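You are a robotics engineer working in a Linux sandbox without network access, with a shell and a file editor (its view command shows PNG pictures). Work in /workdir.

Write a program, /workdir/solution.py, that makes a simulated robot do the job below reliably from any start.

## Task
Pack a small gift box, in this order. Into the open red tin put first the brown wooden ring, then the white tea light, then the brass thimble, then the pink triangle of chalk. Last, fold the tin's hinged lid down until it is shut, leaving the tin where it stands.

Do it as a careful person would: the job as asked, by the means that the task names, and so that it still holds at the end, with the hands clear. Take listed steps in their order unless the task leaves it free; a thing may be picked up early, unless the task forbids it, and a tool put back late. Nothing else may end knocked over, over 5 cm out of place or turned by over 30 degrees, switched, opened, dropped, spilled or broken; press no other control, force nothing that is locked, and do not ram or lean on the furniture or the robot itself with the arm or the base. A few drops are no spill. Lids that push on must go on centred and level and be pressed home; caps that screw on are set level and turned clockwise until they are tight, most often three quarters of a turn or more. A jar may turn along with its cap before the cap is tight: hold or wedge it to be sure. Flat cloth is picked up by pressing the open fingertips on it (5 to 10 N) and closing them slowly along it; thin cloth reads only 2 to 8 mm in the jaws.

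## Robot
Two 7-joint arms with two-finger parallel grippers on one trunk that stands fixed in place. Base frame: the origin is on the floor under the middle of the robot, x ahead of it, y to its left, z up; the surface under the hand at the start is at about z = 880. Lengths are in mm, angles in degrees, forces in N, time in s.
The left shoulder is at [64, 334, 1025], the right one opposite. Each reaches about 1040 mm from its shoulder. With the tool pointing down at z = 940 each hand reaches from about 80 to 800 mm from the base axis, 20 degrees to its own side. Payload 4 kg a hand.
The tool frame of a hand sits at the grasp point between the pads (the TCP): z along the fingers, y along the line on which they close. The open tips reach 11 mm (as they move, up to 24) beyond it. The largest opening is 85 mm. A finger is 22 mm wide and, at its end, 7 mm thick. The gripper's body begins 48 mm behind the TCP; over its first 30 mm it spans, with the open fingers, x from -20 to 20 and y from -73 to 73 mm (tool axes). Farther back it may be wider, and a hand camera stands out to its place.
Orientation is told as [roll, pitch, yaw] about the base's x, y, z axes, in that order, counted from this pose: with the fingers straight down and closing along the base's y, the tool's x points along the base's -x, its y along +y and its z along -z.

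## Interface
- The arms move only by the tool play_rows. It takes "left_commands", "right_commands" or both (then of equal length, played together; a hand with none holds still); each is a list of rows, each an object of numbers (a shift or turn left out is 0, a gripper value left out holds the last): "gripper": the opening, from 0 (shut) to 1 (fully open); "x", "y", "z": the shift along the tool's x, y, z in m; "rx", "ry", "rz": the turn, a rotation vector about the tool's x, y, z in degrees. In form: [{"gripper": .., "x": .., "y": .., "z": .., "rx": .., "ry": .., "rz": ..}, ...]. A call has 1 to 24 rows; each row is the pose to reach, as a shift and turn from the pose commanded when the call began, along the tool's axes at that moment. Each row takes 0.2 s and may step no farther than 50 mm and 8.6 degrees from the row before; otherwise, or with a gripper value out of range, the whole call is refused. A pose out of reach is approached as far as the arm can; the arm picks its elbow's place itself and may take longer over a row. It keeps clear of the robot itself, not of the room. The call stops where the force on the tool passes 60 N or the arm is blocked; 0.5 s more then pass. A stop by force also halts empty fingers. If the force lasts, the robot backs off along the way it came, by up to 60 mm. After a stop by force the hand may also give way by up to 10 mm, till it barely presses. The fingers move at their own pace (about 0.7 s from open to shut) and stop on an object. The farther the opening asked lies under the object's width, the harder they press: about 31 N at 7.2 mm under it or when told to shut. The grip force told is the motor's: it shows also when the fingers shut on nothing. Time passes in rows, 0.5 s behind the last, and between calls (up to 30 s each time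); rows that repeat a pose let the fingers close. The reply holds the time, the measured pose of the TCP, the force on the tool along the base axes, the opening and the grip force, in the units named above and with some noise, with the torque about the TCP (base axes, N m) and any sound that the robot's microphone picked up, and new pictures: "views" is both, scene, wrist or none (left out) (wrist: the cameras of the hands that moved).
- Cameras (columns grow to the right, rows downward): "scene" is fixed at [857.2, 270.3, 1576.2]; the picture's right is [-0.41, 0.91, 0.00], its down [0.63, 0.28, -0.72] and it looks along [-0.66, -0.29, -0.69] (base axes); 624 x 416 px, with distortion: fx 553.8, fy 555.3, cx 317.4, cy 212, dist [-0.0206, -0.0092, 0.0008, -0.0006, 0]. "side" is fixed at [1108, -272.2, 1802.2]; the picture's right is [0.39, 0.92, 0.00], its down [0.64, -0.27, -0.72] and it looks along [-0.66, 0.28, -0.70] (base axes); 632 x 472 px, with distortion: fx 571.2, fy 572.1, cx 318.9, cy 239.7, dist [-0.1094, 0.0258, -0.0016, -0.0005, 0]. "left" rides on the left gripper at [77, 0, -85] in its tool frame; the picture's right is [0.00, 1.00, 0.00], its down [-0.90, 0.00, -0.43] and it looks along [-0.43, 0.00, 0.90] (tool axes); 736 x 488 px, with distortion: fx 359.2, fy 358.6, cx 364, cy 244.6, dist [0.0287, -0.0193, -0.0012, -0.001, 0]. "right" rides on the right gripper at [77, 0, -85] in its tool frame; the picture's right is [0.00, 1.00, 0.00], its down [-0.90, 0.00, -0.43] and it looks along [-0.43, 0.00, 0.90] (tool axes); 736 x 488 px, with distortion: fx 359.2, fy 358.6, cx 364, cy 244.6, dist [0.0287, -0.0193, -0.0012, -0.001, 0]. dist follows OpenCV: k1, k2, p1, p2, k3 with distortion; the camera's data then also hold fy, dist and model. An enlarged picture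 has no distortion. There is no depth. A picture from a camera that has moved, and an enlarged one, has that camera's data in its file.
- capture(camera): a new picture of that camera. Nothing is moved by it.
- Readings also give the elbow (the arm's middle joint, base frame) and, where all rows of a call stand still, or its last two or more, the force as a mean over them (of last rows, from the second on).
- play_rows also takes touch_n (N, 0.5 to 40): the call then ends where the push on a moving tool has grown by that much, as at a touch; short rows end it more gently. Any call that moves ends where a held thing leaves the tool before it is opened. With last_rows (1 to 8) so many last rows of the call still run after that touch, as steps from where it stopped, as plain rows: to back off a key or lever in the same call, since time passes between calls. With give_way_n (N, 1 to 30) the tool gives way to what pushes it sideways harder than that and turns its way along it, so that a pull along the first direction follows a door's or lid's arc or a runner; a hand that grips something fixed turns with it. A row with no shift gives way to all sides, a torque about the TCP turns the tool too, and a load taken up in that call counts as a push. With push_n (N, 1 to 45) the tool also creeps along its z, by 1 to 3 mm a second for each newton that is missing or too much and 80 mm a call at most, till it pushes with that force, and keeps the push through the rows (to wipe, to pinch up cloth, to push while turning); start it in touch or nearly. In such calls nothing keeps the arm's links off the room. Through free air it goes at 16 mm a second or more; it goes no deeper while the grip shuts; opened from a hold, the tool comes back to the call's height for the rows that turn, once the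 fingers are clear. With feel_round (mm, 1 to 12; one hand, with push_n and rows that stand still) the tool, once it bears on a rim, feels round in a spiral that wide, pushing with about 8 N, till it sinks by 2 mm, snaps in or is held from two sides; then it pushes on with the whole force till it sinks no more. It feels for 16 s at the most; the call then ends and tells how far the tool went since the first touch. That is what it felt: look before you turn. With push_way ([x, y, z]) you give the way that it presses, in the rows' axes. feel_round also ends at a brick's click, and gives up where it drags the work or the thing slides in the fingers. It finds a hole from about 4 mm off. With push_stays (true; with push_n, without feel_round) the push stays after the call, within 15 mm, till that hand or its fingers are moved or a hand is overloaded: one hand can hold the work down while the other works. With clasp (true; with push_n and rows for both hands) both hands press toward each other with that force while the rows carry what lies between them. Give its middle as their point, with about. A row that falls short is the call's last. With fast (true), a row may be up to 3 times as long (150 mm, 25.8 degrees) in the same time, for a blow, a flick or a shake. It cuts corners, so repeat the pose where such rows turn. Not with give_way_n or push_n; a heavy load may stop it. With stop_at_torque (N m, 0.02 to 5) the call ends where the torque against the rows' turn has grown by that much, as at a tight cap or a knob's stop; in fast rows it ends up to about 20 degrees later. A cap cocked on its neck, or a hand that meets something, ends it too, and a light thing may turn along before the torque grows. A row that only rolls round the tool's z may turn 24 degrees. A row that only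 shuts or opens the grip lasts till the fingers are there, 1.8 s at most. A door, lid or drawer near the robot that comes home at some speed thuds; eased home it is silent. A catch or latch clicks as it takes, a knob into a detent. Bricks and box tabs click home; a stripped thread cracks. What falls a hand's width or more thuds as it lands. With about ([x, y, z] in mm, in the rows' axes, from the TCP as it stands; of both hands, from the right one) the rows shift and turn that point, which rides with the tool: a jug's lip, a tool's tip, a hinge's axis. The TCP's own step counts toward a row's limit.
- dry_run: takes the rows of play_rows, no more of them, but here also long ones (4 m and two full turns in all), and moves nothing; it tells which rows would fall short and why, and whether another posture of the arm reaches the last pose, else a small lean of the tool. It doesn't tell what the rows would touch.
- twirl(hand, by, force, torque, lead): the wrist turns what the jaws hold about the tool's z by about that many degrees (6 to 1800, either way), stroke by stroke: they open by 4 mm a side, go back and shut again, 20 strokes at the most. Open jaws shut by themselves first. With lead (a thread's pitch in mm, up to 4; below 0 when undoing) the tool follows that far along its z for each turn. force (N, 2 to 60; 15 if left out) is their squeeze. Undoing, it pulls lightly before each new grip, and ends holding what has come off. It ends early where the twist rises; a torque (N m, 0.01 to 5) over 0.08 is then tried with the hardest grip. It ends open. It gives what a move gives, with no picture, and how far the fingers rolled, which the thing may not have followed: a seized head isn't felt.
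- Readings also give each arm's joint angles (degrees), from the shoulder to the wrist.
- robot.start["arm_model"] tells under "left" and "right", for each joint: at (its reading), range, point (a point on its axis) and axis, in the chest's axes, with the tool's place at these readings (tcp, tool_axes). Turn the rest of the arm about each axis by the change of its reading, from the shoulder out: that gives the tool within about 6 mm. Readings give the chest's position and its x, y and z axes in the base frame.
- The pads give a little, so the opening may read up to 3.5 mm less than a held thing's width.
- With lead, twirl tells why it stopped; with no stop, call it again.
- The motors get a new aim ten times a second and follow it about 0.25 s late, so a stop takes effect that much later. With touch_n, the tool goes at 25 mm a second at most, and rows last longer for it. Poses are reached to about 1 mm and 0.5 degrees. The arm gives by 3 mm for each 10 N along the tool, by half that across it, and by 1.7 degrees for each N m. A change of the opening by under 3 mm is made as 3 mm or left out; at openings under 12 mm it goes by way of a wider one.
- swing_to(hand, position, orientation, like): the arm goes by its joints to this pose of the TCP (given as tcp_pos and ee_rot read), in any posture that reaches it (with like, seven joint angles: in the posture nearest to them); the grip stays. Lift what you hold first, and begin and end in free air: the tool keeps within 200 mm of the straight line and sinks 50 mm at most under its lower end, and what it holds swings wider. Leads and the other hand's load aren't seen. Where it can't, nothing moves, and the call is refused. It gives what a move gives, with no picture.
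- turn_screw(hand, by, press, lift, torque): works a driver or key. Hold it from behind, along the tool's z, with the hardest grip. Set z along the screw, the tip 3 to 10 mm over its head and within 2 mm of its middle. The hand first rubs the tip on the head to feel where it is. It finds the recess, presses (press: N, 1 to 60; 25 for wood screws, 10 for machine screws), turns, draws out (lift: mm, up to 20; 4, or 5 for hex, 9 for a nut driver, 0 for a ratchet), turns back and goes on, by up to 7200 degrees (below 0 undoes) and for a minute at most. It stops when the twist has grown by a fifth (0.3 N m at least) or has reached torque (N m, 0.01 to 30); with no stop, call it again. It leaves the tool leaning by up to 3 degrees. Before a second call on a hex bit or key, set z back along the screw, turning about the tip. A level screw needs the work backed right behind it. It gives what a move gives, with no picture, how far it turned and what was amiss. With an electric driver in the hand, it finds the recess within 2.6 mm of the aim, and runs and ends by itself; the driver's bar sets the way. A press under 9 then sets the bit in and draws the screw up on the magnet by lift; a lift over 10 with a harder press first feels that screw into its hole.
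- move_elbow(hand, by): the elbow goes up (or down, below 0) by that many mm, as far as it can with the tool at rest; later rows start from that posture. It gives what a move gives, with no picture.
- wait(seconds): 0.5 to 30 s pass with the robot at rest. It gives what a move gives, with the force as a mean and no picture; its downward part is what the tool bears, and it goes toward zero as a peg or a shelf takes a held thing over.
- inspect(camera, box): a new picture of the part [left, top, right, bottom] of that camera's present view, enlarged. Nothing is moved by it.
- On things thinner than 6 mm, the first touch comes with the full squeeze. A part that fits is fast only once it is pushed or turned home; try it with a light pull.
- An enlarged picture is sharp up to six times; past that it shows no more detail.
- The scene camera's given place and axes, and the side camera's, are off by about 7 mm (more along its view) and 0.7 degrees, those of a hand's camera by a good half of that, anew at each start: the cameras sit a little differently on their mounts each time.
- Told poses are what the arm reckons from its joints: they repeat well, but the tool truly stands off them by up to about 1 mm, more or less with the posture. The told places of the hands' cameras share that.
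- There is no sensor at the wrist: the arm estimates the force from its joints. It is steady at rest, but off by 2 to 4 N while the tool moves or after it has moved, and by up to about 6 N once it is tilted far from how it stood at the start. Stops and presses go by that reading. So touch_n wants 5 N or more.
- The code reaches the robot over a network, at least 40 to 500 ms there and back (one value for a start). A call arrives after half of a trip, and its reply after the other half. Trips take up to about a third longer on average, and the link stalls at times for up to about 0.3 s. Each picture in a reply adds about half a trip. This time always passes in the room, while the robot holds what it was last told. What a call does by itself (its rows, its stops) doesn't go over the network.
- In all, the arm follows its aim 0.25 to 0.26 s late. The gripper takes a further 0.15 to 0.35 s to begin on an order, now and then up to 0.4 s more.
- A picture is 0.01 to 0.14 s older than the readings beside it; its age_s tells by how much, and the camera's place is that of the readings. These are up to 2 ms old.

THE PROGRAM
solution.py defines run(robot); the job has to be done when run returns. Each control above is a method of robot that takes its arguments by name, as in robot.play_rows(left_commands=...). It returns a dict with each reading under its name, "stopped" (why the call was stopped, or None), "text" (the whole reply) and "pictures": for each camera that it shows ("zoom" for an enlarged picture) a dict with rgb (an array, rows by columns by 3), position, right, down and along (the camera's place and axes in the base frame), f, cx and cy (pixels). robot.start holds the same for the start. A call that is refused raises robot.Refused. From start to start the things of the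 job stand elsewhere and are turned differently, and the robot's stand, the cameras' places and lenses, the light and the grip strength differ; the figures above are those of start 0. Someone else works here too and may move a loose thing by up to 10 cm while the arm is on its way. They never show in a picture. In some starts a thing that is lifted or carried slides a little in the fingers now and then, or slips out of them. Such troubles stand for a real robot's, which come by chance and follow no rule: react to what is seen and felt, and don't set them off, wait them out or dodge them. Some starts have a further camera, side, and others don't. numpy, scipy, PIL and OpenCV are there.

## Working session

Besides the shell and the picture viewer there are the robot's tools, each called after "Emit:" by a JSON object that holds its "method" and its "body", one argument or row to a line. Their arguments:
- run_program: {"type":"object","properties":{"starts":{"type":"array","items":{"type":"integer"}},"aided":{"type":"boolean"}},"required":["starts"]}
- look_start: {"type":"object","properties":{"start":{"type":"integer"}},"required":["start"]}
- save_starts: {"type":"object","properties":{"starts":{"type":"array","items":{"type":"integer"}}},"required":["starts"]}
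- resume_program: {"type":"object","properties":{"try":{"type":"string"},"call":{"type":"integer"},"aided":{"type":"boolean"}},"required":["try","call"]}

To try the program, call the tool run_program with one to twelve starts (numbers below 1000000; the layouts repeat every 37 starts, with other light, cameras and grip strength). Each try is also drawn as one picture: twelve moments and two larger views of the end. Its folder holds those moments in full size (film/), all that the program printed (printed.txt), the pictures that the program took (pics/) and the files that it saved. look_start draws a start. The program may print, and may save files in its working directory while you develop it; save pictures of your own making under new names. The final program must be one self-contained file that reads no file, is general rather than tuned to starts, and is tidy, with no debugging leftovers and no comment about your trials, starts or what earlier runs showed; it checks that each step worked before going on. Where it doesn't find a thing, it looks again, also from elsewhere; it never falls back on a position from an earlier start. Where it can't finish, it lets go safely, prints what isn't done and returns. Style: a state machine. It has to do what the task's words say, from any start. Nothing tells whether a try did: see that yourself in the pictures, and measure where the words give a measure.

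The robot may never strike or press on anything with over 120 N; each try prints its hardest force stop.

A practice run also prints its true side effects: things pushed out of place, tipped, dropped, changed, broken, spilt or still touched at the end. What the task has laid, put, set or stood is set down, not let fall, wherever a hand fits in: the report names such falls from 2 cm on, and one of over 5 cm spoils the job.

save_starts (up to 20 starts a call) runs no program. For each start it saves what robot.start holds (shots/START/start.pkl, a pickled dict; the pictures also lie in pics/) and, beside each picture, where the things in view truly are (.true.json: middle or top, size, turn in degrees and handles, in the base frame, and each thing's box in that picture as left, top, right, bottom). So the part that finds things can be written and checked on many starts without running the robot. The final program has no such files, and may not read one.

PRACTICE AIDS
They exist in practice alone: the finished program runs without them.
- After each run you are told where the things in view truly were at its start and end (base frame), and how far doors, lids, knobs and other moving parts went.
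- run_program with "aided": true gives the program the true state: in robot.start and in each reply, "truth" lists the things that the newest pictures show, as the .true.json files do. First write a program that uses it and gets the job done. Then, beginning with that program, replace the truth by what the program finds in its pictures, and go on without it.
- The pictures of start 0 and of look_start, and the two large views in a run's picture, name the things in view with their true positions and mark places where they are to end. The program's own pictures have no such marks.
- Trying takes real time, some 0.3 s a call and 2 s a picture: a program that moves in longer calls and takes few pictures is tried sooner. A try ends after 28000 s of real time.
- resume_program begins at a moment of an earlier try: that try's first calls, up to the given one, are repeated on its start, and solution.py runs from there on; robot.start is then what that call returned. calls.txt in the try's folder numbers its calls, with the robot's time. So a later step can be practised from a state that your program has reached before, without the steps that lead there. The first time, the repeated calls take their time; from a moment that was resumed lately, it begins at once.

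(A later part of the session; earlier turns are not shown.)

```bash
cd /workdir/dev && cat build.sh && wc -l main.py && sed -n 1,420p main.py
```

```text
#!/bin/bash
# build.sh dev [force] | final
cd /workdir/dev
case $1 in
 final) cp main.py ../solution.py;;
 *) (cat main.py; echo "FORCE=${2:-0}"; cat tail.py) > ../solution.py;;
esac
python -m py_compile ../solution.py && echo ok
1353 main.py
"""Pack the gift tin: ring, tea light, thimble and chalk go in, then the lid is folded shut.

The job is a state machine (class Packer).  It rests on three layers: a model of the hand and of
what stands on the table, a planner that tests poses and routes against that model, and the
finding of things in pictures.

Lengths are in mm, angles in degrees.  A pose is [x, y, z, lean, roll, yaw] of a TCP: lean tips
the hand toward its camera, roll tips it along the line on which the fingers close.  In the tin's
own frame, u points from its middle to the hinge and v runs along the hinge.
"""
import itertools
from collections import Counter
from contextlib import suppress
from dataclasses import dataclass, field, replace
from enum import Enum, auto

import cv2
import numpy as np
from scipy.optimize import least_squares
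from scipy.spatial.transform import Rotation

# ---------------------------------------------------------------------------- the things

TABLE = 880.0
FLOOR = TABLE + 4                        # the tin's floor
RIM = TABLE + 60
TIN_U, TIN_V, TIN_CORNER, WALL = 45.0, 65.0, 10.0, 3.0
HINGE_U = 47.0
LID_LENGTH, LID_HALF, LID_THICK = 94.0, 66.0, 5.5
TAB_END, TAB_HALF = 111.0, 17.0          # the metal tab on the lid's free edge


@dataclass(frozen=True)
class Colour:
    """A range of tints (see tint), less the table's: from lit to shaded, give or take the spread."""
    lit: tuple
    shaded: tuple
    spread: tuple
    all_over: bool = False               # the sides have it too, not only the top

    def likeness(self, tints):
        way, off = np.subtract(self.shaded, self.lit) / self.spread, (tints - self.lit) / self.spread
        off = off - np.clip(off @ way / (way @ way), 0, 1)[..., None] * way
        return (1 / (1 + (off ** 2).sum(-1) ** 2)).astype(np.float32)


@dataclass(frozen=True)
class Kind:
    """Shape, colour and handling of one of the things to pack."""
    name: str
    round: bool
    foot: float          # radius at the bottom (to the corners, for the triangle)
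    head: float          # radius at the top
    height: float
    width: float         # between the pads
    grip_height: float   # of the fingertips over its bottom
    berth: tuple         # the best place (u, v) at which to set it down in the tin
    lean: float          # the lean of the hand that suits this place
    on_table: Colour
    in_tin: Colour       # the walls shade and redden it
    slack: float = 0.0   # by how much its outline may differ from this shape

    def __eq__(self, other):
        """It is the same thing whichever way up it lies."""
        return self.name == other.name

    def __hash__(self):
        return hash(self.name)


RING = Kind('brown wooden ring', round=True, foot=23.7, head=23.7, height=10, width=47,
            grip_height=2.5, berth=(-15, 10), lean=0,
            on_table=Colour((0.29, -0.15, -0.3), (0.58, -0.28, -0.9), (0.12, 0.14, 0.35)),
            in_tin=Colour((0.40, -0.20, -0.6), (0.80, -0.38, -1.7), (0.20, 0.22, 0.55)))
TEA_LIGHT = Kind('white tea light', round=True, foot=19, head=18.5, height=15, width=37.5,
                 grip_height=3.0, berth=(20, -24), lean=14,
                 on_table=Colour((-0.085, 0.135, 0.3), (-0.07, 0.13, -0.25), (0.065, 0.07, 0.25)),
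                 in_tin=Colour((-0.05, 0.12, 0.0), (0.12, 0.05, -1.0), (0.13, 0.14, 0.5)))
THIMBLE = Kind('brass thimble', round=True, foot=9.5, head=5.5, height=21, width=17,
               grip_height=4.0, berth=(27, 28), lean=20,
               on_table=Colour((0.05, -0.42, 0.0), (0.48, -1.2, -1.4), (0.25, 0.27, 0.8), all_over=True),
               in_tin=Colour((0.05, -0.42, 0.1), (0.60, -1.0, -1.5), (0.30, 0.33, 0.7)))
CHALK = Kind('pink chalk', round=False, foot=26, head=26, height=7, width=40,
             grip_height=1.2, berth=(-16, -30), lean=0,
             on_table=Colour((0.09, 0.18, 0.05), (0.32, 0.24, -0.7), (0.09, 0.12, 0.4)),
             in_tin=Colour((0.20, 0.16, -0.1), (0.55, 0.18, -1.1), (0.13, 0.15, 0.5)))
ORDER = (RING, TEA_LIGHT, THIMBLE, CHALK)
# Once it has been handled, the thimble may lie on its side.  In the tin it then mirrors the walls.
FALLEN_THIMBLE = replace(THIMBLE, foot=10, head=9, height=16, width=18, grip_height=3.0, slack=2.0,
                         in_tin=Colour((1.5, -0.3, -2.3), (1.95, -0.1, -3.3), (0.35, 0.35, 0.9), all_over=True))


def heading(angle):
    """Unit vectors in the plane at these angles."""
    return np.stack([np.cos(np.radians(angle)), np.sin(np.radians(angle))], -1)


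def at_height(xy, z):
    xy = np.asarray(xy, float)
    return np.concatenate([xy, np.broadcast_to(z, xy.shape[:-1])[..., None]], -1)


def wrap(angle, period=360):
    return (angle + period / 2) % period - period / 2


def grid(*values):
    """All combinations of the values, one in each row."""
    return np.stack(np.meshgrid(*values, indexing='ij'), -1).reshape(-1, len(values)).astype(float)


def box_distance(u, v, half_u, half_v, corner=0.0):
    """Signed distance to a rectangle with rounded corners."""
    a, b = np.abs(u) - half_u + corner, np.abs(v) - half_v + corner
    return np.hypot(np.maximum(a, 0), np.maximum(b, 0)) + np.minimum(np.maximum(a, b), 0) - corner


@dataclass
class Spot:
    """Where a thing lies: its middle, the bearing of a corner and the height of its bottom."""
    kind: Kind
    xy: np.ndarray
    yaw: float = 0.0
    base: float = TABLE

    @property
    def top(self):
        return self.base + self.kind.height

    @property
    def in_tin(self):
        return TABLE < self.base < RIM

    @property
    def colour(self):
        return self.kind.in_tin if self.in_tin else self.kind.on_table

    @property
    def crown(self):
        """The middle of its top."""
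        return at_height(self.xy, self.top)

    def apart(self, other):
        return np.linalg.norm(self.xy - other.xy)

    def outline(self, radius):
        angles = np.arange(0, 360, 10)
        if not self.kind.round:
            radius = radius / 2 / np.cos(np.radians(angles % 120 - 60))[:, None]
        return self.xy + radius * heading(angles + self.yaw)

    def hull(self):
        return np.vstack([at_height(self.outline(self.kind.foot), self.base),
                          at_height(self.outline(self.kind.head), self.top)])

    def distance(self, xy):
        offset = xy - self.xy
        if self.kind.round:
            return np.hypot(offset[..., 0], offset[..., 1]) - self.kind.foot
        return (offset @ heading(self.yaw + np.array([60, 180, 300])).T).max(-1) - self.kind.foot / 2


@dataclass
class Tin:
    x: float
    y: float
    yaw: float
    lid: float

    @property
    def xy(self):
        return np.array([self.x, self.y])

    def local(self, xy):
        return (xy - self.xy) @ heading(self.yaw + np.array([0, 90])).T

    def place(self, uv):
        return self.xy + np.asarray(uv) @ heading(self.yaw + np.array([0, 90]))

    def outside(self, xy):
        """How far the points lie outside the walls' outer face (below 0: inside it)."""
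        return box_distance(*np.moveaxis(self.local(xy), -1, 0), TIN_U, TIN_V, TIN_CORNER)

    def bears(self, spot):
        """Whether a thing can rest at the spot: on the table beside the tin, in it or across its rim."""
        outside = self.outside(spot.xy)
        if spot.base == RIM:
            return -spot.kind.foot < outside < 3
        return outside < -8 if spot.in_tin else outside > 0

    def hides(self, point, eye):
        """Whether the walls or the lid stand between the point and the eye."""
        ray = np.linspace(point, eye, 400)
        return any(np.any((distance < 0.5) & (ray[:, 2] < top)) for distance, top in self.prisms(ray[:, :2]))

    def prisms(self, xy):
        """For the walls, the lid and its tab: the level distance of the points from it, and its top."""
        u, v = np.moveaxis(self.local(xy), -1, 0)
        yield np.abs(self.outside(xy) + WALL / 2) - WALL / 2, RIM
        for span, half_v in (((0, LID_LENGTH), LID_HALF), ((LID_LENGTH, TAB_END), TAB_HALF)):
            edge = np.array([self.on_lid(*p) for p in grid(span, (0, LID_THICK))])
            low, high = edge.min(0), edge.max(0)
            yield box_distance(u - (low[0] + high[0]) / 2, v, (high[0] - low[0]) / 2, half_v), high[1]

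    def on_lid(self, along, out):
        """(u, z) of the point that lies so far along the lid and so far out from its inner face."""
        cos, sin = heading(self.lid)
        return np.array([HINGE_U - along * cos + out * sin, RIM + along * sin + out * cos])

    def hulls(self):
        """Corner points of the body and of the lid, each a convex solid."""
        arc = (TIN_U - TIN_CORNER, TIN_V - TIN_CORNER) + TIN_CORNER * heading(np.arange(0, 91, 15))
        outline = self.place(np.vstack([arc * s for s in itertools.product((1, -1), repeat=2)]))
        body = np.vstack([at_height(outline, TABLE + 2), at_height(outline, RIM - 0.5)])
        lid = np.array([(*self.on_lid(along, out), side * (LID_HALF - a))
                        for a, b, c in 1.5 - 1.5 * np.eye(3) for side in (1, -1)
                        for along in (2 + b, LID_LENGTH - b) for out in (0.5 + c, LID_THICK - c)])
        return body, at_height(self.place(lid[:, [0, 2]]), lid[:, 1])


# ---------------------------------------------------------------------------- hand and arm

DOWN = np.diag([-1.0, 1.0, -1.0])        # the tool's axes with the fingers straight down
OPEN = 85.0
EYE = np.array([77.0, 0.0, -85.0])       # the hand camera, in the tool frame
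EYE_TILT = 25.5
SIDES = {'left': 1, 'right': -1}
SHOULDER = np.array([62.0, 334.0, 1025.0])
UPPER_ARM, FOREARM, WRIST_TO_TCP = 420.6, 314.4, 310.0
NO_LOAD = np.zeros((0, 3))
PARK = np.array([230.0, 450.0, 1210.0, 0.0, 0.0, 60.0])
ELBOW_UP = [0, 0, 0, 80, 0, 100, 0]      # joint angles of the usual posture
TRUNK_X = 190.0                          # what shows behind this is the robot itself, or the floor


def axes_of(poses):
    angles = np.asarray(poses, float)[..., 3:] * (-1, 1, 1)
    return Rotation.from_euler('yxz', angles, degrees=True).as_matrix() @ DOWN


def carried(poses, points):
    """Base coordinates of points in the tool frame, for each of the poses."""
    return poses[..., None, :3] + points @ np.swapaxes(axes_of(poses), -1, -2)


def in_tool(pose, points):
    return (points - pose[:3]) @ axes_of(pose)


def raised(poses, by):
    return poses + np.multiply.outer(by, (0, 0, 1, 0, 0, 0))


def tip_reach(gap):
    """How far the fingertips stand beyond the TCP: they move on an arc."""
    return np.sqrt(57.5 ** 2 - (gap / 2 - 5.5) ** 2) - 33.5


def tip_corners(gap):
    return grid((-11, 11), (-gap / 2 - 7, gap / 2 + 7), (tip_reach(gap),))


def finger_balls(gap):
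    """Rows [x, y, z, radius] of balls that fill both fingers and their linkage."""
    inner, tip = gap / 2, tip_reach(gap)
    swing = np.arctan2(tip + 33.5, inner - 5.9) - np.arctan2(44, 37)
    knuckle, heel, root = (inner + 7.3, tip - 44.5), (inner + 25.3, tip - 51), (13.2, -78.1)
    crank = (30.6 + 31.8 * np.cos(swing - 0.13), -84.1 + 31.8 * np.sin(swing - 0.13))
    balls = [grid((-7.5, 0, 7.5), (inner + 3.5,), tip - np.arange(3, 39, 7), (3.5,)),      # pad
             grid((-8, 0, 8), (inner + 9.5,), tip - np.arange(11, 40, 7), (3,))]             # its backing
    for start, end, count, half in ((knuckle, heel, 4, 7.5), (heel, crank, 8, 9), (knuckle, root, 5, 11)):
        balls += [grid((-half, half), (y,), (z,), (6,)) for y, z in np.linspace(start, end, count)]
    balls = np.vstack(balls)
    return np.vstack([balls, balls * (1, -1, 1, 1)])


BODY_BALLS = np.vstack([
    grid((-10, 10), (-30, -10, 10, 30), (-58, -72), (10,)),                    # palm
    np.c_[32 * heading(np.arange(0, 360, 30)), np.full((12, 2), (-86, 8))],    # flange
    grid((0,), (0,), (-124, -150, -180, -220, -260), (46,)),                   # wrist
    grid((-49,), (-12, 0, 12), (-85, -101, -118), (6,)),                       # connector
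    grid((55, 78, 103), (-8, 8), (-83, -108), (9,)),                           # camera
    grid((42, 67), (-36, 0, 36), (-126, -154), (13,))])                        # vision module


def hand_balls(gap, load=NO_LOAD, play=0.0):
    """The whole hand, with the points (tool frame) of what it holds, give or take the play."""
    return np.vstack([finger_balls(gap), BODY_BALLS, np.c_[load, np.full(len(load), play)]])


def free_yaw(side, poses):
    """The yaw at which the last joint stands in the middle of its range."""
    wrist = poses[..., :3] - WRIST_TO_TCP * axes_of(poses)[..., 2] - SHOULDER * (1, SIDES[side], 1)
    return np.degrees(np.arctan2(wrist[..., 1], wrist[..., 0])) + 180 * SIDES[side]


def reachable(side, poses, spare=0.0):
    """Whether the arm, with its elbow up, reaches the poses: within its limits, and clear of the other arm."""
    other = np.array([SHOULDER[:2], PARK[:2]]) * (1, -SIDES[side])
    apart = np.linalg.norm(poses[..., None, :2] - other, axis=-1).min(-1)
    tool = axes_of(poses)[..., 2]
    wrist = poses[..., :3] - WRIST_TO_TCP * tool - SHOULDER * (1, SIDES[side], 1)
    span, level = np.linalg.norm(wrist, axis=-1), np.hypot(wrist[..., 0], wrist[..., 1])
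    cos = (span ** 2 + FOREARM ** 2 - UPPER_ARM ** 2) / (2 * span * FOREARM)
    slope = np.arctan2(wrist[..., 2], level) - np.arccos(np.clip(cos, -1, 1))
    forearm = at_height(wrist[..., :2] * (np.cos(slope) / level)[..., None], np.sin(slope))
    bend = np.degrees(np.arccos(np.clip((forearm * tool).sum(-1), -1, 1)))
    return ((span < 722 - spare) & (level > 110 + spare) & (bend < 116 - spare / 4)
            & (np.abs(poses[..., 5] - free_yaw(side, poses)) < 176 - spare) & (apart > 190))


# ---------------------------------------------------------------------------- planning

ROUTE_MARGIN = 12.0
SQUEEZE = 4.0                            # the opening asked lies so far under a thing's width: chalk is brittle
RELEASE = 6.0                            # and so far over it, when it is let go in the tin


class Trouble(Exception):
    """A step did not go as planned."""


class OutOfReach(Trouble):
    """The arm fell short of a pose."""


def cheapest(poses, costs, allowed):
    """Index of the cheapest pose that passes the test, or None."""
    order = np.argsort(costs, kind='stable')
    for start in range(0, len(order), 200):
        batch = order[start:start + 200]
        good = batch[allowed(poses[batch])]
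        if len(good):
            return good[0]
    return None


def interpolate(corners):
    """Closely spaced poses along the straight lines through the corners."""
    path = [np.array(corners[:1], float)]
    for a, b in zip(corners, corners[1:]):
        count = int(max(np.linalg.norm(b[:3] - a[:3]) / 4, np.abs(b[3:] - a[3:]).max() / 1.5)) + 1
        path.append(np.linspace(a, b, count + 1)[1:])
    return np.vstack(path)


def travel_of(path):
    """For each step of a path, the most that a point of the hand moves."""
    probes = carried(path, np.array([[0, 60, 20], [0, -60, 20], [110, 0, -90], [-55, 0, -120]]))
    return np.linalg.norm(np.diff(probes, axis=0), axis=-1).max(-1)


@dataclass
class Grasp:
    spot: Spot
    pose: np.ndarray
    opening: float
    cost: float


@dataclass
class Scene:
    """What stands on the table.  Each obstacle is an upright prism, so up is always safe."""
    tin: Tin = None
    spots: dict = field(default_factory=dict)

    def without(self, *kinds):
        return Scene(self.tin, {k: s for k, s in self.spots.items() if k not in kinds})

    def prisms(self, xy):
        """For each obstacle: the level distance of the points from it, and its top."""
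        for spot in self.spots.values():
            yield spot.distance(xy), spot.top
        if self.tin is not None:
            yield from self.tin.prisms(xy)

    def move_tin(self, tin):
        """Enters a new place for the tin, and for what lies in it."""
        for kind, spot in self.spots.items():
            if spot.base > TABLE:
                self.spots[kind] = replace(spot, xy=tin.place(self.tin.local(spot.xy)))
        self.tin = tin

    def clearance(self, poses, balls):
        """The least distance between the balls and the obstacles, for each pose."""
        points = carried(poses, balls[:, :3])
        least = np.full(points.shape[:-1], 1000.0)
        for distance, top in self.prisms(points[..., :2]):
            least = np.minimum(least, np.hypot(np.maximum(distance, 0), np.maximum(points[..., 2] - top, 0)))
        return (least - balls[:, 3]).min(-1)

    def lift_needed(self, poses, balls, margin=ROUTE_MARGIN):
        """How far each pose has to rise to pass over everything with the margin (one, or one each)."""
        points, room = carried(poses, balls[:, :3]), np.add.outer(margin, balls[:, 3])
        lowest = np.broadcast_to(TABLE + room, points.shape[:-1])
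        for distance, top in self.prisms(points[..., :2]):
            square = room ** 2 - np.maximum(distance, 0) ** 2
            lowest = np.where(square > 0, np.maximum(lowest, top + np.sqrt(np.abs(square))), lowest)
        return np.maximum((lowest - points[..., 2]).max(-1), 0)

    def detours(self, side, start, goal):
        """Lists of poses by way of which a route may go: first a few simple ones, then ever new ones."""
        middle = (start + goal) / 2

        def via(xy, turn, tucked=False):
            away = np.radians(free_yaw(side, np.r_[xy, middle[2], 0, 0, 0]) - 180 - turn[5])
            tilt = 20 * np.array([np.cos(away), np.sin(away)]) if tucked else turn[3:5]     # spares reach
            return np.r_[xy, middle[2], tilt, turn[5]]

        turns = (start, middle, goal)
        round_tin = self.tin.place([(-130, 0), (-20, 160), (-20, -160)]) if self.tin else ()
        yield ([[]] + [[via(middle[:2], turn, True)] for turn in turns]
               + [[via(xy, turn)] for xy in round_tin for turn in turns])
        chance = np.random.default_rng(0)
        for _ in range(6):
            yield [[via(end[:2] + chance.uniform(-1, 1, 2) * (100, 220), end + share * (middle - end), tucked)
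                    for end, share, tucked in zip((start, goal), chance.random(2) ** 2, chance.random(2) < 0.5)]
                   for _ in range(100)]

    def route(self, side, start, goal, balls, least_z):
```

```bash
cd /workdir/dev && sed -n 420,900p main.py
```

```text
    def route(self, side, start, goal, balls, least_z):
        """A path that rises straight up, crosses over or round the obstacles, and ends over the goal."""
        at_start, at_goal = np.maximum(self.clearance(np.array([start, goal]), balls) - 0.5, 2)

        def rated(vias):
            path = interpolate([start, *vias, goal])
            run = np.r_[0, np.cumsum(travel_of(path))]
            path[1:-1, 2] = max(min(start[2], goal[2]), least_z)
            margin = np.minimum(at_start + run / 4, at_goal + (run[-1] - run) / 4)
            z = path[:, 2] + self.lift_needed(path, balls, np.minimum(margin, ROUTE_MARGIN))
            path[:, 2] = (z - 1.5 * np.abs(run[:, None] - run)).max(1)
            return np.sum(~reachable(side, path)), run[-1] + 3 * path[:, 2].max(), path

        best = np.inf, np.inf, None
        for ways in self.detours(side, start, goal):
            best = min(best, *map(rated, ways), key=lambda rating: rating[:2])
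            if best[0] == 0:
                break
        return np.vstack([interpolate([start, best[2][0]]), best[2]])

    def vantage(self, side, now, eyes, target, gap):
        """A pose that puts the hand camera at one of the eyes, with the target well in view."""
        eyes = np.atleast_2d(eyes)
        options = grid(range(len(eyes)), (-10, 0, 10, 20), (-15, 0, 15), SIDES[side] * np.arange(-45, 331, 15))
        choice, poses = options[:, 0].astype(int), np.c_[np.zeros((len(options), 3)), options[:, 1:]]
        axes = axes_of(poses)
        poses[:, :3] = eyes[choice] - axes @ EYE
        sight = np.einsum('ni,nij->nj', target - eyes[choice], axes)
        under = np.degrees(np.arctan2(-sight[:, 0], sight[:, 2])) - EYE_TILT
        aside = np.degrees(np.arctan2(sight[:, 1], sight[:, 2]))
        costs = (np.abs(poses[:, 5] - now[5]) / 12 + np.hypot(poses[:, 3], poses[:, 4]) / 4
                 + np.hypot(under + 10, aside) / 2 + 10 * choice)
        framed = (under > -27) & (under < 5) & (np.abs(aside) < 22)
        poses, balls = poses[framed], hand_balls(gap)
        best = cheapest(poses, costs[framed],
                        lambda p: reachable(side, p, 12) & (self.lift_needed(p, balls) == 0))
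        return None if best is None else poses[best]

    def grasp(self, side, now, spot):
        """The best way for this arm to take the thing, or None."""
        kind, others = spot.kind, self.without(spot.kind)
        if kind.round:
            yaws, leans = np.arange(-350, 351, 10), np.unique([0, 7, 14, 20, 26, 32])
        else:
            yaws, leans = wrap(spot.yaw + 90, 60) + np.arange(-360, 361, 60), (0, 6, 12, 18)
        poses = grid((0, -4, 4, -7, 7), (0,), (0,), leans, (0,), yaws)
        off_middle = poses[:, :1].copy()                  # along the pads, for a thing that lies against a wall
        costs = (np.abs(poses[:, 3] - kind.lean) + np.abs(wrap(poses[:, 5] - self.tin.yaw)) / 40
                 + np.abs(poses[:, 5] - now[5]) / 30 + 2 * off_middle[:, 0] ** 2)
        tips = spot.xy + off_middle * heading(poses[:, 5])
        if not kind.round:               # one pad meets a corner, the other the side across from it
            closing = poses[:, 5] + 90
            corner = np.where(np.abs(wrap(closing - spot.yaw, 120)) < 30, closing, closing + 180)
            tips += kind.foot / 4 * heading(corner)
            costs += 2 * np.abs(poses[:, 3]) + 10 * (corner != closing)     # this way round, it fits the tin best
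        poses[:, :2] = tips - tip_reach(kind.width) * axes_of(poses)[:, :2, 2]
        poses[:, 2] = spot.base + kind.grip_height - carried(poses, tip_corners(kind.width))[..., 2].min(1)
        sight = np.c_[np.linspace(EYE, (0, 0, tip_reach(kind.width)), 30), np.full(30, 2)]
        sink = 3 if spot.base == TABLE else -14           # on the rim, the fingertips may come down on it
        best = None
        for extra, margin, penalty in ((16, 10, 0), (16, 6, 12), (10, 3, 30), (8, 1, 80)):
            if best and best.cost <= penalty:
                break
            balls = np.vstack([hand_balls(kind.width + extra), finger_balls(kind.width), sight])
            index = cheapest(poses, costs, lambda p: (
                reachable(side, p, 10) & reachable(side, raised(p, 70))
                & (others.clearance(raised(p, -sink), balls) > margin)))
            if index is not None and (best is None or costs[index] + penalty < best.cost):
                best = Grasp(spot, poses[index], kind.width + extra, costs[index] + penalty)
        return best

    def fits(self, poses, tests):
        """Which of the poses pass all the tests, each a set of balls and its least clearance."""
        good = np.ones(len(poses), bool)
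        for balls, margin in tests:
            if good.any():
                good[good] = self.clearance(poses[good], balls) > margin
        return good

    def placement(self, side, kind, load, grasp_lean):
        """The pose that sets the load down in the tin, and the height of what it then lies on.

        The rim leaves the knuckles little room, so the hand tips toward the wall that it serves.
        The floor comes first; failing that, the thing is laid on one that is already there.
        """
        others = self.without(kind)
        turns = grid((0,), (0,), (0,), np.arange(-18, 7, 6), np.arange(-16, 17, 4), (-10, 0, 10))
        tilt = np.hypot(turns[:, 3], turns[:, 4])
        turn_costs = 0.4 * tilt + 0.2 * np.abs(turns[:, 5])
        turns += (0, 0, 0, grasp_lean, 0, self.tin.yaw)
        keep = (tilt < 19) & (turns[:, 3] > -7)
        turns, turn_costs = turns[keep], turn_costs[keep]
        lowest = carried(turns, np.vstack([load, tip_corners(kind.width)]))[..., 2].min(1)
        turns[:, :3] = -at_height(carried(turns, load).mean(1)[:, :2], lowest)
        shut, opened = hand_balls(kind.width, load), finger_balls(kind.width + RELEASE)
        sites = self.tin.place(grid(np.arange(-31, 32, 1.5), np.arange(-44, 45, 1.5)))
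        supports = [s for s in others.spots.values() if s.in_tin and s.kind.head > 15]
        for margin, support in [(3.5, None), (2.5, None)] + [(2.5, s) for s in supports] + [(1.0, None)]:
            scene, level, wish = others, FLOOR, self.tin.place(kind.berth)
            if support is not None:
                scene, level, wish = others.without(support.kind), support.top, support.xy
            room = np.min([distance for distance, top in scene.prisms(sites) if top > level], axis=0)
            free = room > margin + kind.foot * (1 if kind.round else 0.5)
            xy = sites[free if support is None else free & (support.distance(sites) < -10)]
            poses = (np.c_[at_height(xy, level), np.zeros((len(xy), 3))][:, None] + turns).reshape(-1, 6)
            costs = (np.linalg.norm(xy - wish, axis=1)[:, None] + turn_costs).ravel()
            tests = ((shut[::9], margin), (shut, margin), (opened, margin - 2))
            best = cheapest(poses, costs, lambda p: reachable(side, p) & scene.fits(p, tests))
            if best is not None:
                return poses[best], level
        raise Trouble('there is no room for it in the tin')

    def nudge(self, side, spot):
        """The first and last pose in which the shut fingers slide a thing to the tin's end, or None."""
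        u, v = self.tin.local(spot.xy)
        end = TIN_V - WALL - spot.kind.foot - 2
        if end - v < 4:
            return None
        tips = self.tin.place([(u, v - spot.kind.foot - 12), (u, end - spot.kind.foot - 7)])
        balls, others = hand_balls(0), self.without(spot.kind)
        for lean, roll in itertools.product((0, 8, 16), (0, -6, -12, -18)):
            poses = np.c_[tips, np.zeros(2), [(lean, roll, self.tin.yaw), (lean, 0, self.tin.yaw)]]
            poses[:, :2] -= tip_reach(0) * axes_of(poses)[:, :2, 2]
            poses[:, 2] = FLOOR + 3 - carried(poses, tip_corners(0))[..., 2].min(1)
            if np.all(reachable(side, poses)) and others.clearance(poses, balls).min() > 3.5:
                return poses
        return None

    def fold_angles(self):
        return np.linspace(self.tin.lid + 12, 6, 60)

    def fold(self, side):
        """The path on which the shut fingertips push the lid over from behind, or None."""
        angles = self.fold_angles()
        along = np.interp(angles, (0, 100), (83, 88))     # far out, or the tin would slide instead
        arc = np.array([replace(self.tin, lid=a).on_lid(r, LID_THICK) for a, r in zip(angles, along)])
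        contact = at_height(self.tin.place(arc * (1, 0)), arc[:, 1])
        for roll, lean in itertools.product((0, -10 * SIDES[side]), (0, 6, 12, 18)):
            path = np.tile([0.0, 0.0, 0.0, lean, roll, self.tin.yaw], (len(arc), 1))
            path[:, :3] = contact - axes_of(path[0]) @ (11, 0, tip_reach(0))
            if np.all(reachable(side, path, 10)) and reachable(side, raised(path[0], 45)):
                return path
        return None


# ---------------------------------------------------------------------------- seeing

SURE = 0.5                               # the least score at which a thing counts as seen
LIKELY = 0.35                            # the same, from close by and where it is known to lie
GOOD_OVERLAP = 0.72                      # the least overlap at which the tin counts as seen


def tint(rgb):
    """Log red/green, log blue/green and log green: the first two hardly change in shade."""
    red, green, blue = np.moveaxis(np.log(rgb + 4.0), -1, 0)
    return np.stack([red - green, blue - green, green], -1)


def convex(points):
    return points[cv2.convexHull(points.astype(np.float32), returnPoints=False)[:, 0]]


def filled(shape, corners):
    """The convex hull of the points (column, row), drawn into a mask of this shape."""
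    mask = np.zeros(shape, np.uint8)
    cv2.fillConvexPoly(mask, np.rint(convex(corners) * 16).astype(np.int32), 1, shift=4)
    return mask


def outside_by(points, corners):
    """How far the points lie outside the convex hull of the corners (below 0: inside)."""
    hull = convex(corners)
    edges = np.roll(hull, -1, 0) - hull
    normals = edges[:, ::-1] * (1, -1) / (np.linalg.norm(edges, axis=1, keepdims=True) + 1e-12)
    return (points @ normals.T - (hull * normals).sum(1)).max(1)


class View:
    """A picture with its camera.  The mount is the camera's shift and turn from its told place."""

    def __init__(self, picture, mount=(0,) * 6, cover=(), table=None):
        self.rgb = cv2.GaussianBlur(picture['rgb'].astype(np.float32), (0, 0), 0.7)
        self.f, self.dist = picture['f'], np.array(picture['dist'], float)
        self.lens = np.array([[self.f, 0, picture['cx']], [0, picture['fy'], picture['cy']], [0, 0, 1]])
        self.told = np.array(picture['position']), np.array([picture[k] for k in ('right', 'down', 'along')]).T
        self.remount(np.array(mount, float))
        self.table = table               # the table's tint in this camera
        self.hidden = np.zeros(self.rgb.shape[:2], np.uint8)
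        for *centre, radius in cover:
            depth = (centre - self.eye) @ self.axes[:, 2]
            if depth > 25:
                at = np.rint(self.pixels(np.array(centre))).astype(int).tolist()
                cv2.circle(self.hidden, at, int(self.f * (radius + 2.5) / depth), 1, -1)

    def remount(self, mount):
        place, axes = self.told
        self.eye = place + axes @ mount[:3]
        self.axes = axes @ Rotation.from_rotvec(mount[3:], degrees=True).as_matrix()

    def ideal(self, points):
        """Where points would show without distortion, at a focal length of 1."""
        local = (points - self.eye) @ self.axes
        return local[..., :2] / np.maximum(local[..., 2:], 5)

    def pixels(self, points):
        x, y = np.moveaxis(self.ideal(points), -1, 0)
        k1, k2, p1, p2 = self.dist[:4]
        r2 = np.minimum(x * x + y * y, 1.5)
        scale = 1 + k1 * r2 + k2 * r2 * r2 + 2 * (p1 * np.clip(y, -1, 1) + p2 * np.clip(x, -1, 1))
        return np.stack([x * scale + p2 * r2, y * scale + p1 * r2, np.ones_like(x)], -1) @ self.lens[:2].T

    def onto(self, points, level):
        """Where the lines of sight through the points meet a level plane."""
        rays = points - self.eye
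        return self.eye[:2] + rays[..., :2] * (level - self.eye[2]) / rays[..., 2:]

    def plan(self, image, centre, level, count, step):
        """A square of the image as seen from above on a level plane, and the places of its cells."""
        ticks = step * np.arange(-count, count + 1)
        xy = centre + np.stack(np.meshgrid(ticks, ticks), -1)
        return cv2.remap(image, self.pixels(at_height(xy, level)).astype(np.float32), None, cv2.INTER_LINEAR), xy

    def frames(self, points):
        """Whether all the points lie within the picture."""
        at = self.pixels(points)
        return bool(np.all((at > 5) & (at < np.subtract(self.hidden.shape[::-1], 5))))

    def shows(self, spot, tin):
        """Whether a thing at this spot would be in plain view."""
        column, row = self.pixels(spot.crown).astype(int)
        return self.frames(spot.crown) and not self.hidden[row, column] and not tin.hides(spot.crown, self.eye)

    def red_blobs(self):
        """For each red patch: its filled mask and its outline (as in ideal), finer than a pixel."""
        red, green, blue = np.moveaxis(self.rgb, -1, 0)
        mask = (red - np.maximum(green, blue) > 0.38 * red + 3) & (green - blue < 0.2 * (red - blue) + 3)
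        unseen = cv2.dilate(np.pad(self.hidden[1:-1, 1:-1], 1, constant_values=1), np.ones((7, 7)))
        blobs = []
        for contour in cv2.findContours(mask.astype(np.uint8), cv2.RETR_EXTERNAL, cv2.CHAIN_APPROX_NONE)[0]:
            x, y = contour[::2, 0].T
            x, y = x[unseen[y, x] == 0], y[unseen[y, x] == 0]
            if cv2.contourArea(contour) < 500 or len(x) < 20:
                continue
            blob = cv2.drawContours(np.zeros_like(self.hidden), [contour], -1, 1, -1)
            dy, dx = np.gradient(cv2.GaussianBlur(blob.astype(np.float32), (0, 0), 2.0))
            outward = -np.c_[dx[y, x], dy[y, x]] / (np.hypot(dx[y, x], dy[y, x])[:, None] + 1e-9)
            steps = np.arange(-2.0, 4.1, 0.5)
            across = (np.c_[x, y][:, None] + outward[:, None] * steps[:, None]).astype(np.float32)
            change = np.linalg.norm(np.diff(cv2.remap(self.rgb, across, None, cv2.INTER_LINEAR), axis=1), axis=2)
            weights = np.maximum(change - change.max(1, keepdims=True) / 2, 0) + 1e-9
            edge = np.c_[x, y] + outward * (weights @ (steps[1:] - 0.25) / weights.sum(1))[:, None]
            blobs.append((blob, cv2.undistortPoints(edge[:, None], self.lens, self.dist)[:, 0]))
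        return blobs

    def silhouette(self, tin):
        return np.maximum(*(filled(self.hidden.shape, self.pixels(hull)) for hull in tin.hulls()))

    def red_at(self, tin):
        """Mask and outline of the red patches that lie where the tin is expected."""
        expected = self.silhouette(tin)
        return self.joined([(blob, edge) for blob, edge in self.red_blobs() if (blob & expected).sum() > 0.3 * blob.sum()])

    def joined(self, blobs):
        return (sum((blob for blob, _ in blobs), np.zeros_like(self.hidden)),
                np.vstack([np.zeros((0, 2))] + [edge for _, edge in blobs]))

    def misfit(self, outline, tin):
        """By how many pixels each point of the outline misses the silhouette of the tin."""
        return self.f * np.minimum(*(outside_by(outline, self.ideal(hull)) for hull in tin.hulls()))

    def fit_tin(self, guess, red=None):
        """The tin that best explains the red patches, and their overlap with it (0 for a poor fit)."""
        mask, outline = red or self.red_at(guess)
        if len(outline) < 40:
            return guess, 0.0
        outline = outline[::1 + len(outline) // 300]
        x = start = np.array([guess.x, guess.y, guess.yaw, guess.lid])
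        leeway = np.array([150, 150, 60, 30])
        for scale in (10, 3, 0.7):
            x = least_squares(lambda x: np.r_[self.misfit(outline, Tin(*x)), 0.3 * (x - start)], x,
                              bounds=(start - leeway, start + leeway), loss='cauchy', f_scale=scale, max_nfev=25).x
        tin = Tin(*x)
        if np.mean(np.abs(self.misfit(outline, tin)) < 2) < 0.4:
            return guess, 0.0
        shape, visible = self.silhouette(tin), self.hidden == 0
        return tin, (mask & shape)[visible].sum() / (mask | shape)[visible].sum()

    def find_tin(self):
        """The open tin, wherever it stands in the picture, or None."""
        blobs = self.red_blobs()
        places = [self.onto(self.eye + self.axes @ np.r_[edge.mean(0), 1], RIM) for _, edge in blobs]
        fits = []
        for xy in places:
            red = self.joined([blob for blob, other in zip(blobs, places) if np.linalg.norm(other - xy) < 170])
            fits += [self.fit_tin(Tin(*xy, yaw, 92), red) for yaw in (0, 90, -90, 180)]
        tin, overlap = max(fits, key=lambda fit: fit[1], default=(None, 0))
        return replace(tin, yaw=wrap(tin.yaw)) if overlap > GOOD_OVERLAP and self.frames(tin.hulls()[0]) else None

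    def likeness(self, spot, tin, level, count, step):
        """How well each cell of a square round the spot has the thing's colour, and the places of the cells."""
        rgb, xy = self.plan(self.rgb, spot.xy, level, count, step)
        image = spot.colour.likeness(tint(rgb) - self.table)
        if spot.in_tin:
            image[tin.outside(xy) > -WALL] = 0
        return image, xy

    def guesses(self, kind, tin):
        """Spots, on the table, in the tin and on its rim, where a patch of the thing's colour stands out."""
        spots = []
        for base, count, step in ((TABLE, 160, 2.5), (FLOOR, 60, 1.5), (RIM, 60, 2.0)):
            blank = Spot(kind, tin.xy, base=base)
            image, xy = self.likeness(blank, tin, base + kind.height * 0.8, count, step)
            size = (kind.width if blank.colour.all_over else min(kind.width, 1.8 * kind.head)) / step
            response = cv2.GaussianBlur(image, (0, 0), size / 4) - cv2.GaussianBlur(image, (0, 0), size / 1.5)
            peaks = (response > 0.15) & (response == cv2.dilate(response, np.ones((11, 11)))) & (xy[..., 0] > TRUNK_X)
            found = (replace(blank, xy=at) for at in xy[peaks][np.argsort(-response[peaks])])
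            spots += itertools.islice((spot for spot in found if tin.bears(spot) and self.shows(spot, tin)), 3)
        return spots

    def template(self, spot, half, step):
        """Weights that add up to 1 on the thing's top, and to -1 on a band round the whole thing."""
        size, slack = (2 * half + 1,) * 2, spot.kind.slack
        whole = filled(size, (self.onto(spot.hull(), spot.top) - spot.xy) / step + half)
        depth, gap = (step * cv2.distanceTransform(mask, cv2.DIST_L2, 3) for mask in (whole, 1 - whole))
        face = filled(size, (spot.outline(spot.kind.head - 1) - spot.xy) / step + half)
        if spot.colour.all_over:
            face = depth > slack
        band = (gap > slack) & (gap < slack + 6)
        return (face / face.sum() - band / band.sum()).astype(np.float32)

    def match(self, spot, tin):
        """The thing's true spot near this one, and a score that is 1 for a perfect match."""
        score = 0.0
        for step, search, turns in ((1.5, 9, np.arange(0, 120, 10)), (0.5, 6, np.arange(-6, 7, 1.5))):
            half = int((min(np.abs(self.onto(spot.hull(), spot.top) - spot.xy).max(), 60) + 10) / step)
            image, xy = self.likeness(spot, tin, spot.top, half + search, step)
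            results = []
            for turn in (0,) if spot.kind.round else turns:
                turned = replace(spot, yaw=spot.yaw + turn)
                response = cv2.matchTemplate(image, self.template(turned, half, step), cv2.TM_CCORR)
                weights = np.maximum(response - response.max() + 0.03, 0)[..., None]
                middle = (xy[half:-half, half:-half] * weights).sum((0, 1)) / weights.sum()
                results.append((response.max(), replace(turned, xy=middle)))
            score, spot = max(results, key=lambda result: result[0])
        return spot, score

    def best_of(self, guesses, tin, least=SURE):
        """The best match at any of the guesses, or None if none is good."""
        matches = (self.match(guess, tin) for guess in guesses)
        spot, score = max(matches, key=lambda match: match[1], default=(None, 0))
        return spot if score > least else None


def table_tint(views, tin):
    """The tint of the bright ground round the tin."""
    colours = np.vstack([view.plan(view.rgb, tin.xy, TABLE, 50, 4.0)[0].reshape(-1, 3) for view in views])
    return np.median(tint(colours[colours[:, 1] >= min(80, colours[:, 1].max())]), axis=0)


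def calibrate(views, tin):
    """The mount of a hand camera and the tin's place, from views of the tin from several sides."""
    outlines = [view.red_at(tin)[1] for view in views]

    def misfits(x):
        for view in views:
            view.remount(x[4:10])
        return np.concatenate([view.misfit(outline, Tin(*x[:4])) - x[10] for view, outline in zip(views, outlines)])

    doubt = np.array([6, 6, 6, 0.6, 0.6, 0.6, 0.5])       # of the mount and of the blur at edges
    x = np.r_[tin.x, tin.y, tin.yaw, tin.lid, np.zeros(7)]
    for scale in (4, 0.6):
        x = least_squares(lambda x: np.r_[misfits(x), x[4:] / doubt], x, loss='cauchy', f_scale=scale, max_nfev=30).x
    if sum(len(outline) > 60 for outline in outlines) < 3 or np.mean(np.abs(misfits(x)) < 2) < 0.6:
        raise Trouble('the views of the tin do not agree')
    return x[4:10], Tin(*x[:4])


# ---------------------------------------------------------------------------- moving

TOUCH = 6.0                              # N


class Arm:
    """One arm with its hand and camera, and its latest readings."""

    def __init__(self, robot, side):
        self.robot, self.side = robot, side
        self.mount = None                # of the camera, once it is calibrated
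        self.table = None                # the table's tint in the camera
        self.load = NO_LOAD              # points of the held thing, in the tool frame
        self.clicked = False
        self.asked = OPEN                # the opening
        self.read(robot.start)

    def read(self, reply):
        axes = Rotation.from_euler('xyz', reply[self.side + '_ee_rot'], degrees=True)
        self.pose = np.r_[reply[self.side + '_tcp_pos'], axes.as_euler('yxz', degrees=True) * (-1, 1, 1)]
        self.joints = reply[self.side + '_joint angles']
        turn = free_yaw(self.side, self.pose) - SIDES[self.side] * self.joints[6]
        self.pose[5] = turn + wrap(self.pose[5] - turn)
        self.gap = float(np.clip(reply[self.side + '_finger_gap'], 0, OPEN))
        self.squeezing = reply[self.side + '_grip_force'] > 3 or self.gap > self.asked + 1.5
        self.clicked |= 'click' in reply.get('text', '')

    def balls(self):
        return hand_balls(self.gap, self.load, play=6)      # the load may slide in the fingers

    def send(self, rows, **options):
        """Plays the rows, and returns why they were stopped, or None."""
        reply = self.robot.play_rows(**{self.side + '_commands': rows}, **options)
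        self.read(reply)
        return reply['stopped']

    def holding(self):
        """Whether the fingers press on something.  The force may dip for a moment."""
        if not self.squeezing:
            self.read(self.robot.wait(seconds=1.0))
        return self.squeezing

    def grip(self, gap):
        self.asked = gap
        self.send([{'gripper': gap / OPEN}])

    def raise_elbow(self):
        """Left to itself, the elbow drifts aside until a joint is at its end."""
        if abs(self.joints[2]) > 35:
            with suppress(self.robot.Refused):
                self.read(self.robot.move_elbow(hand=self.side, by=200))

    def unwind(self):
        """Rises into free air, and swings back into the usual posture there."""
        self.go(raised(self.pose, max(PARK[2] - self.pose[2], 0)))
        turn = Rotation.from_matrix(axes_of(self.pose) @ DOWN).as_euler('xyz', degrees=True)
        self.read(self.robot.swing_to(hand=self.side, position=self.pose[:3].tolist(), orientation=turn.tolist(),
                                      like=ELBOW_UP))

    def follow(self, path, step, **options):
        """Goes along the path by about step mm a row (one figure, or one for each of its steps)."""
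        turns = np.linalg.norm(np.diff(path[:, 3:], axis=0), axis=1)
        effort = np.r_[0, np.cumsum(np.maximum(travel_of(path) / step, turns / 7) + 1e-9)]
        marks = np.linspace(0, effort[-1], int(effort[-1]) + 2)[1:]
        poses = np.stack([np.interp(marks, effort, column) for column in path.T], -1)
        for first in range(0, len(poses), 22):
            batch = poses[first:first + 22]
            shifts = in_tool(self.pose, batch[:, :3]) / 1000
            turns = Rotation.from_matrix(axes_of(self.pose).T @ axes_of(batch)).as_rotvec(degrees=True)
            stopped = self.send([dict(zip(('x', 'y', 'z', 'rx', 'ry', 'rz'), row))
                                 for row in np.c_[shifts, turns].tolist()], **options)
            if len(self.load) and not self.holding():
                raise Trouble('the thing slipped out of the fingers')
            if stopped:
                return stopped
            if travel_of(np.array([self.pose, batch[-1]]))[0] > 8:
                raise OutOfReach(f'the {self.side} arm fell short')
        return None

    def move(self, path, step):
        stopped = self.follow(path, step)
        if stopped:
            raise Trouble(f'the {self.side} arm was stopped: {stopped}')

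    def go(self, pose, step=15.0):
        self.move(interpolate([self.pose, pose]), step)

    def lower(self, pose, beyond):
        """Goes down to the pose, and so far beyond, until it touches.  Returns the height over the pose."""
        if np.linalg.norm(self.pose[:2] - pose[:2]) > 0.8 or np.abs(self.pose[3:] - pose[3:]).max() > 0.7:
            self.go(raised(pose, self.pose[2] - pose[2]), 6)
        height = self.pose[2] - pose[2]
        for _ in range(12):
            before, far = height, height > 15
            path = interpolate([self.pose, raised(pose, 12 if far else -beyond)])
            touched = self.follow(path, 4.5 if far else 2.0, touch_n=TOUCH)
            height = self.pose[2] - pose[2]
            # The force reading is noisy: an early touch counts only if a second push gets no farther.
            if (height < 1.8 or before - height < 1.5) if touched else not far:
                break
        if not touched and height + beyond > 1.5:         # it bears all the same: the arm has given way
            self.go(raised(self.pose, height + beyond))
        return height
```

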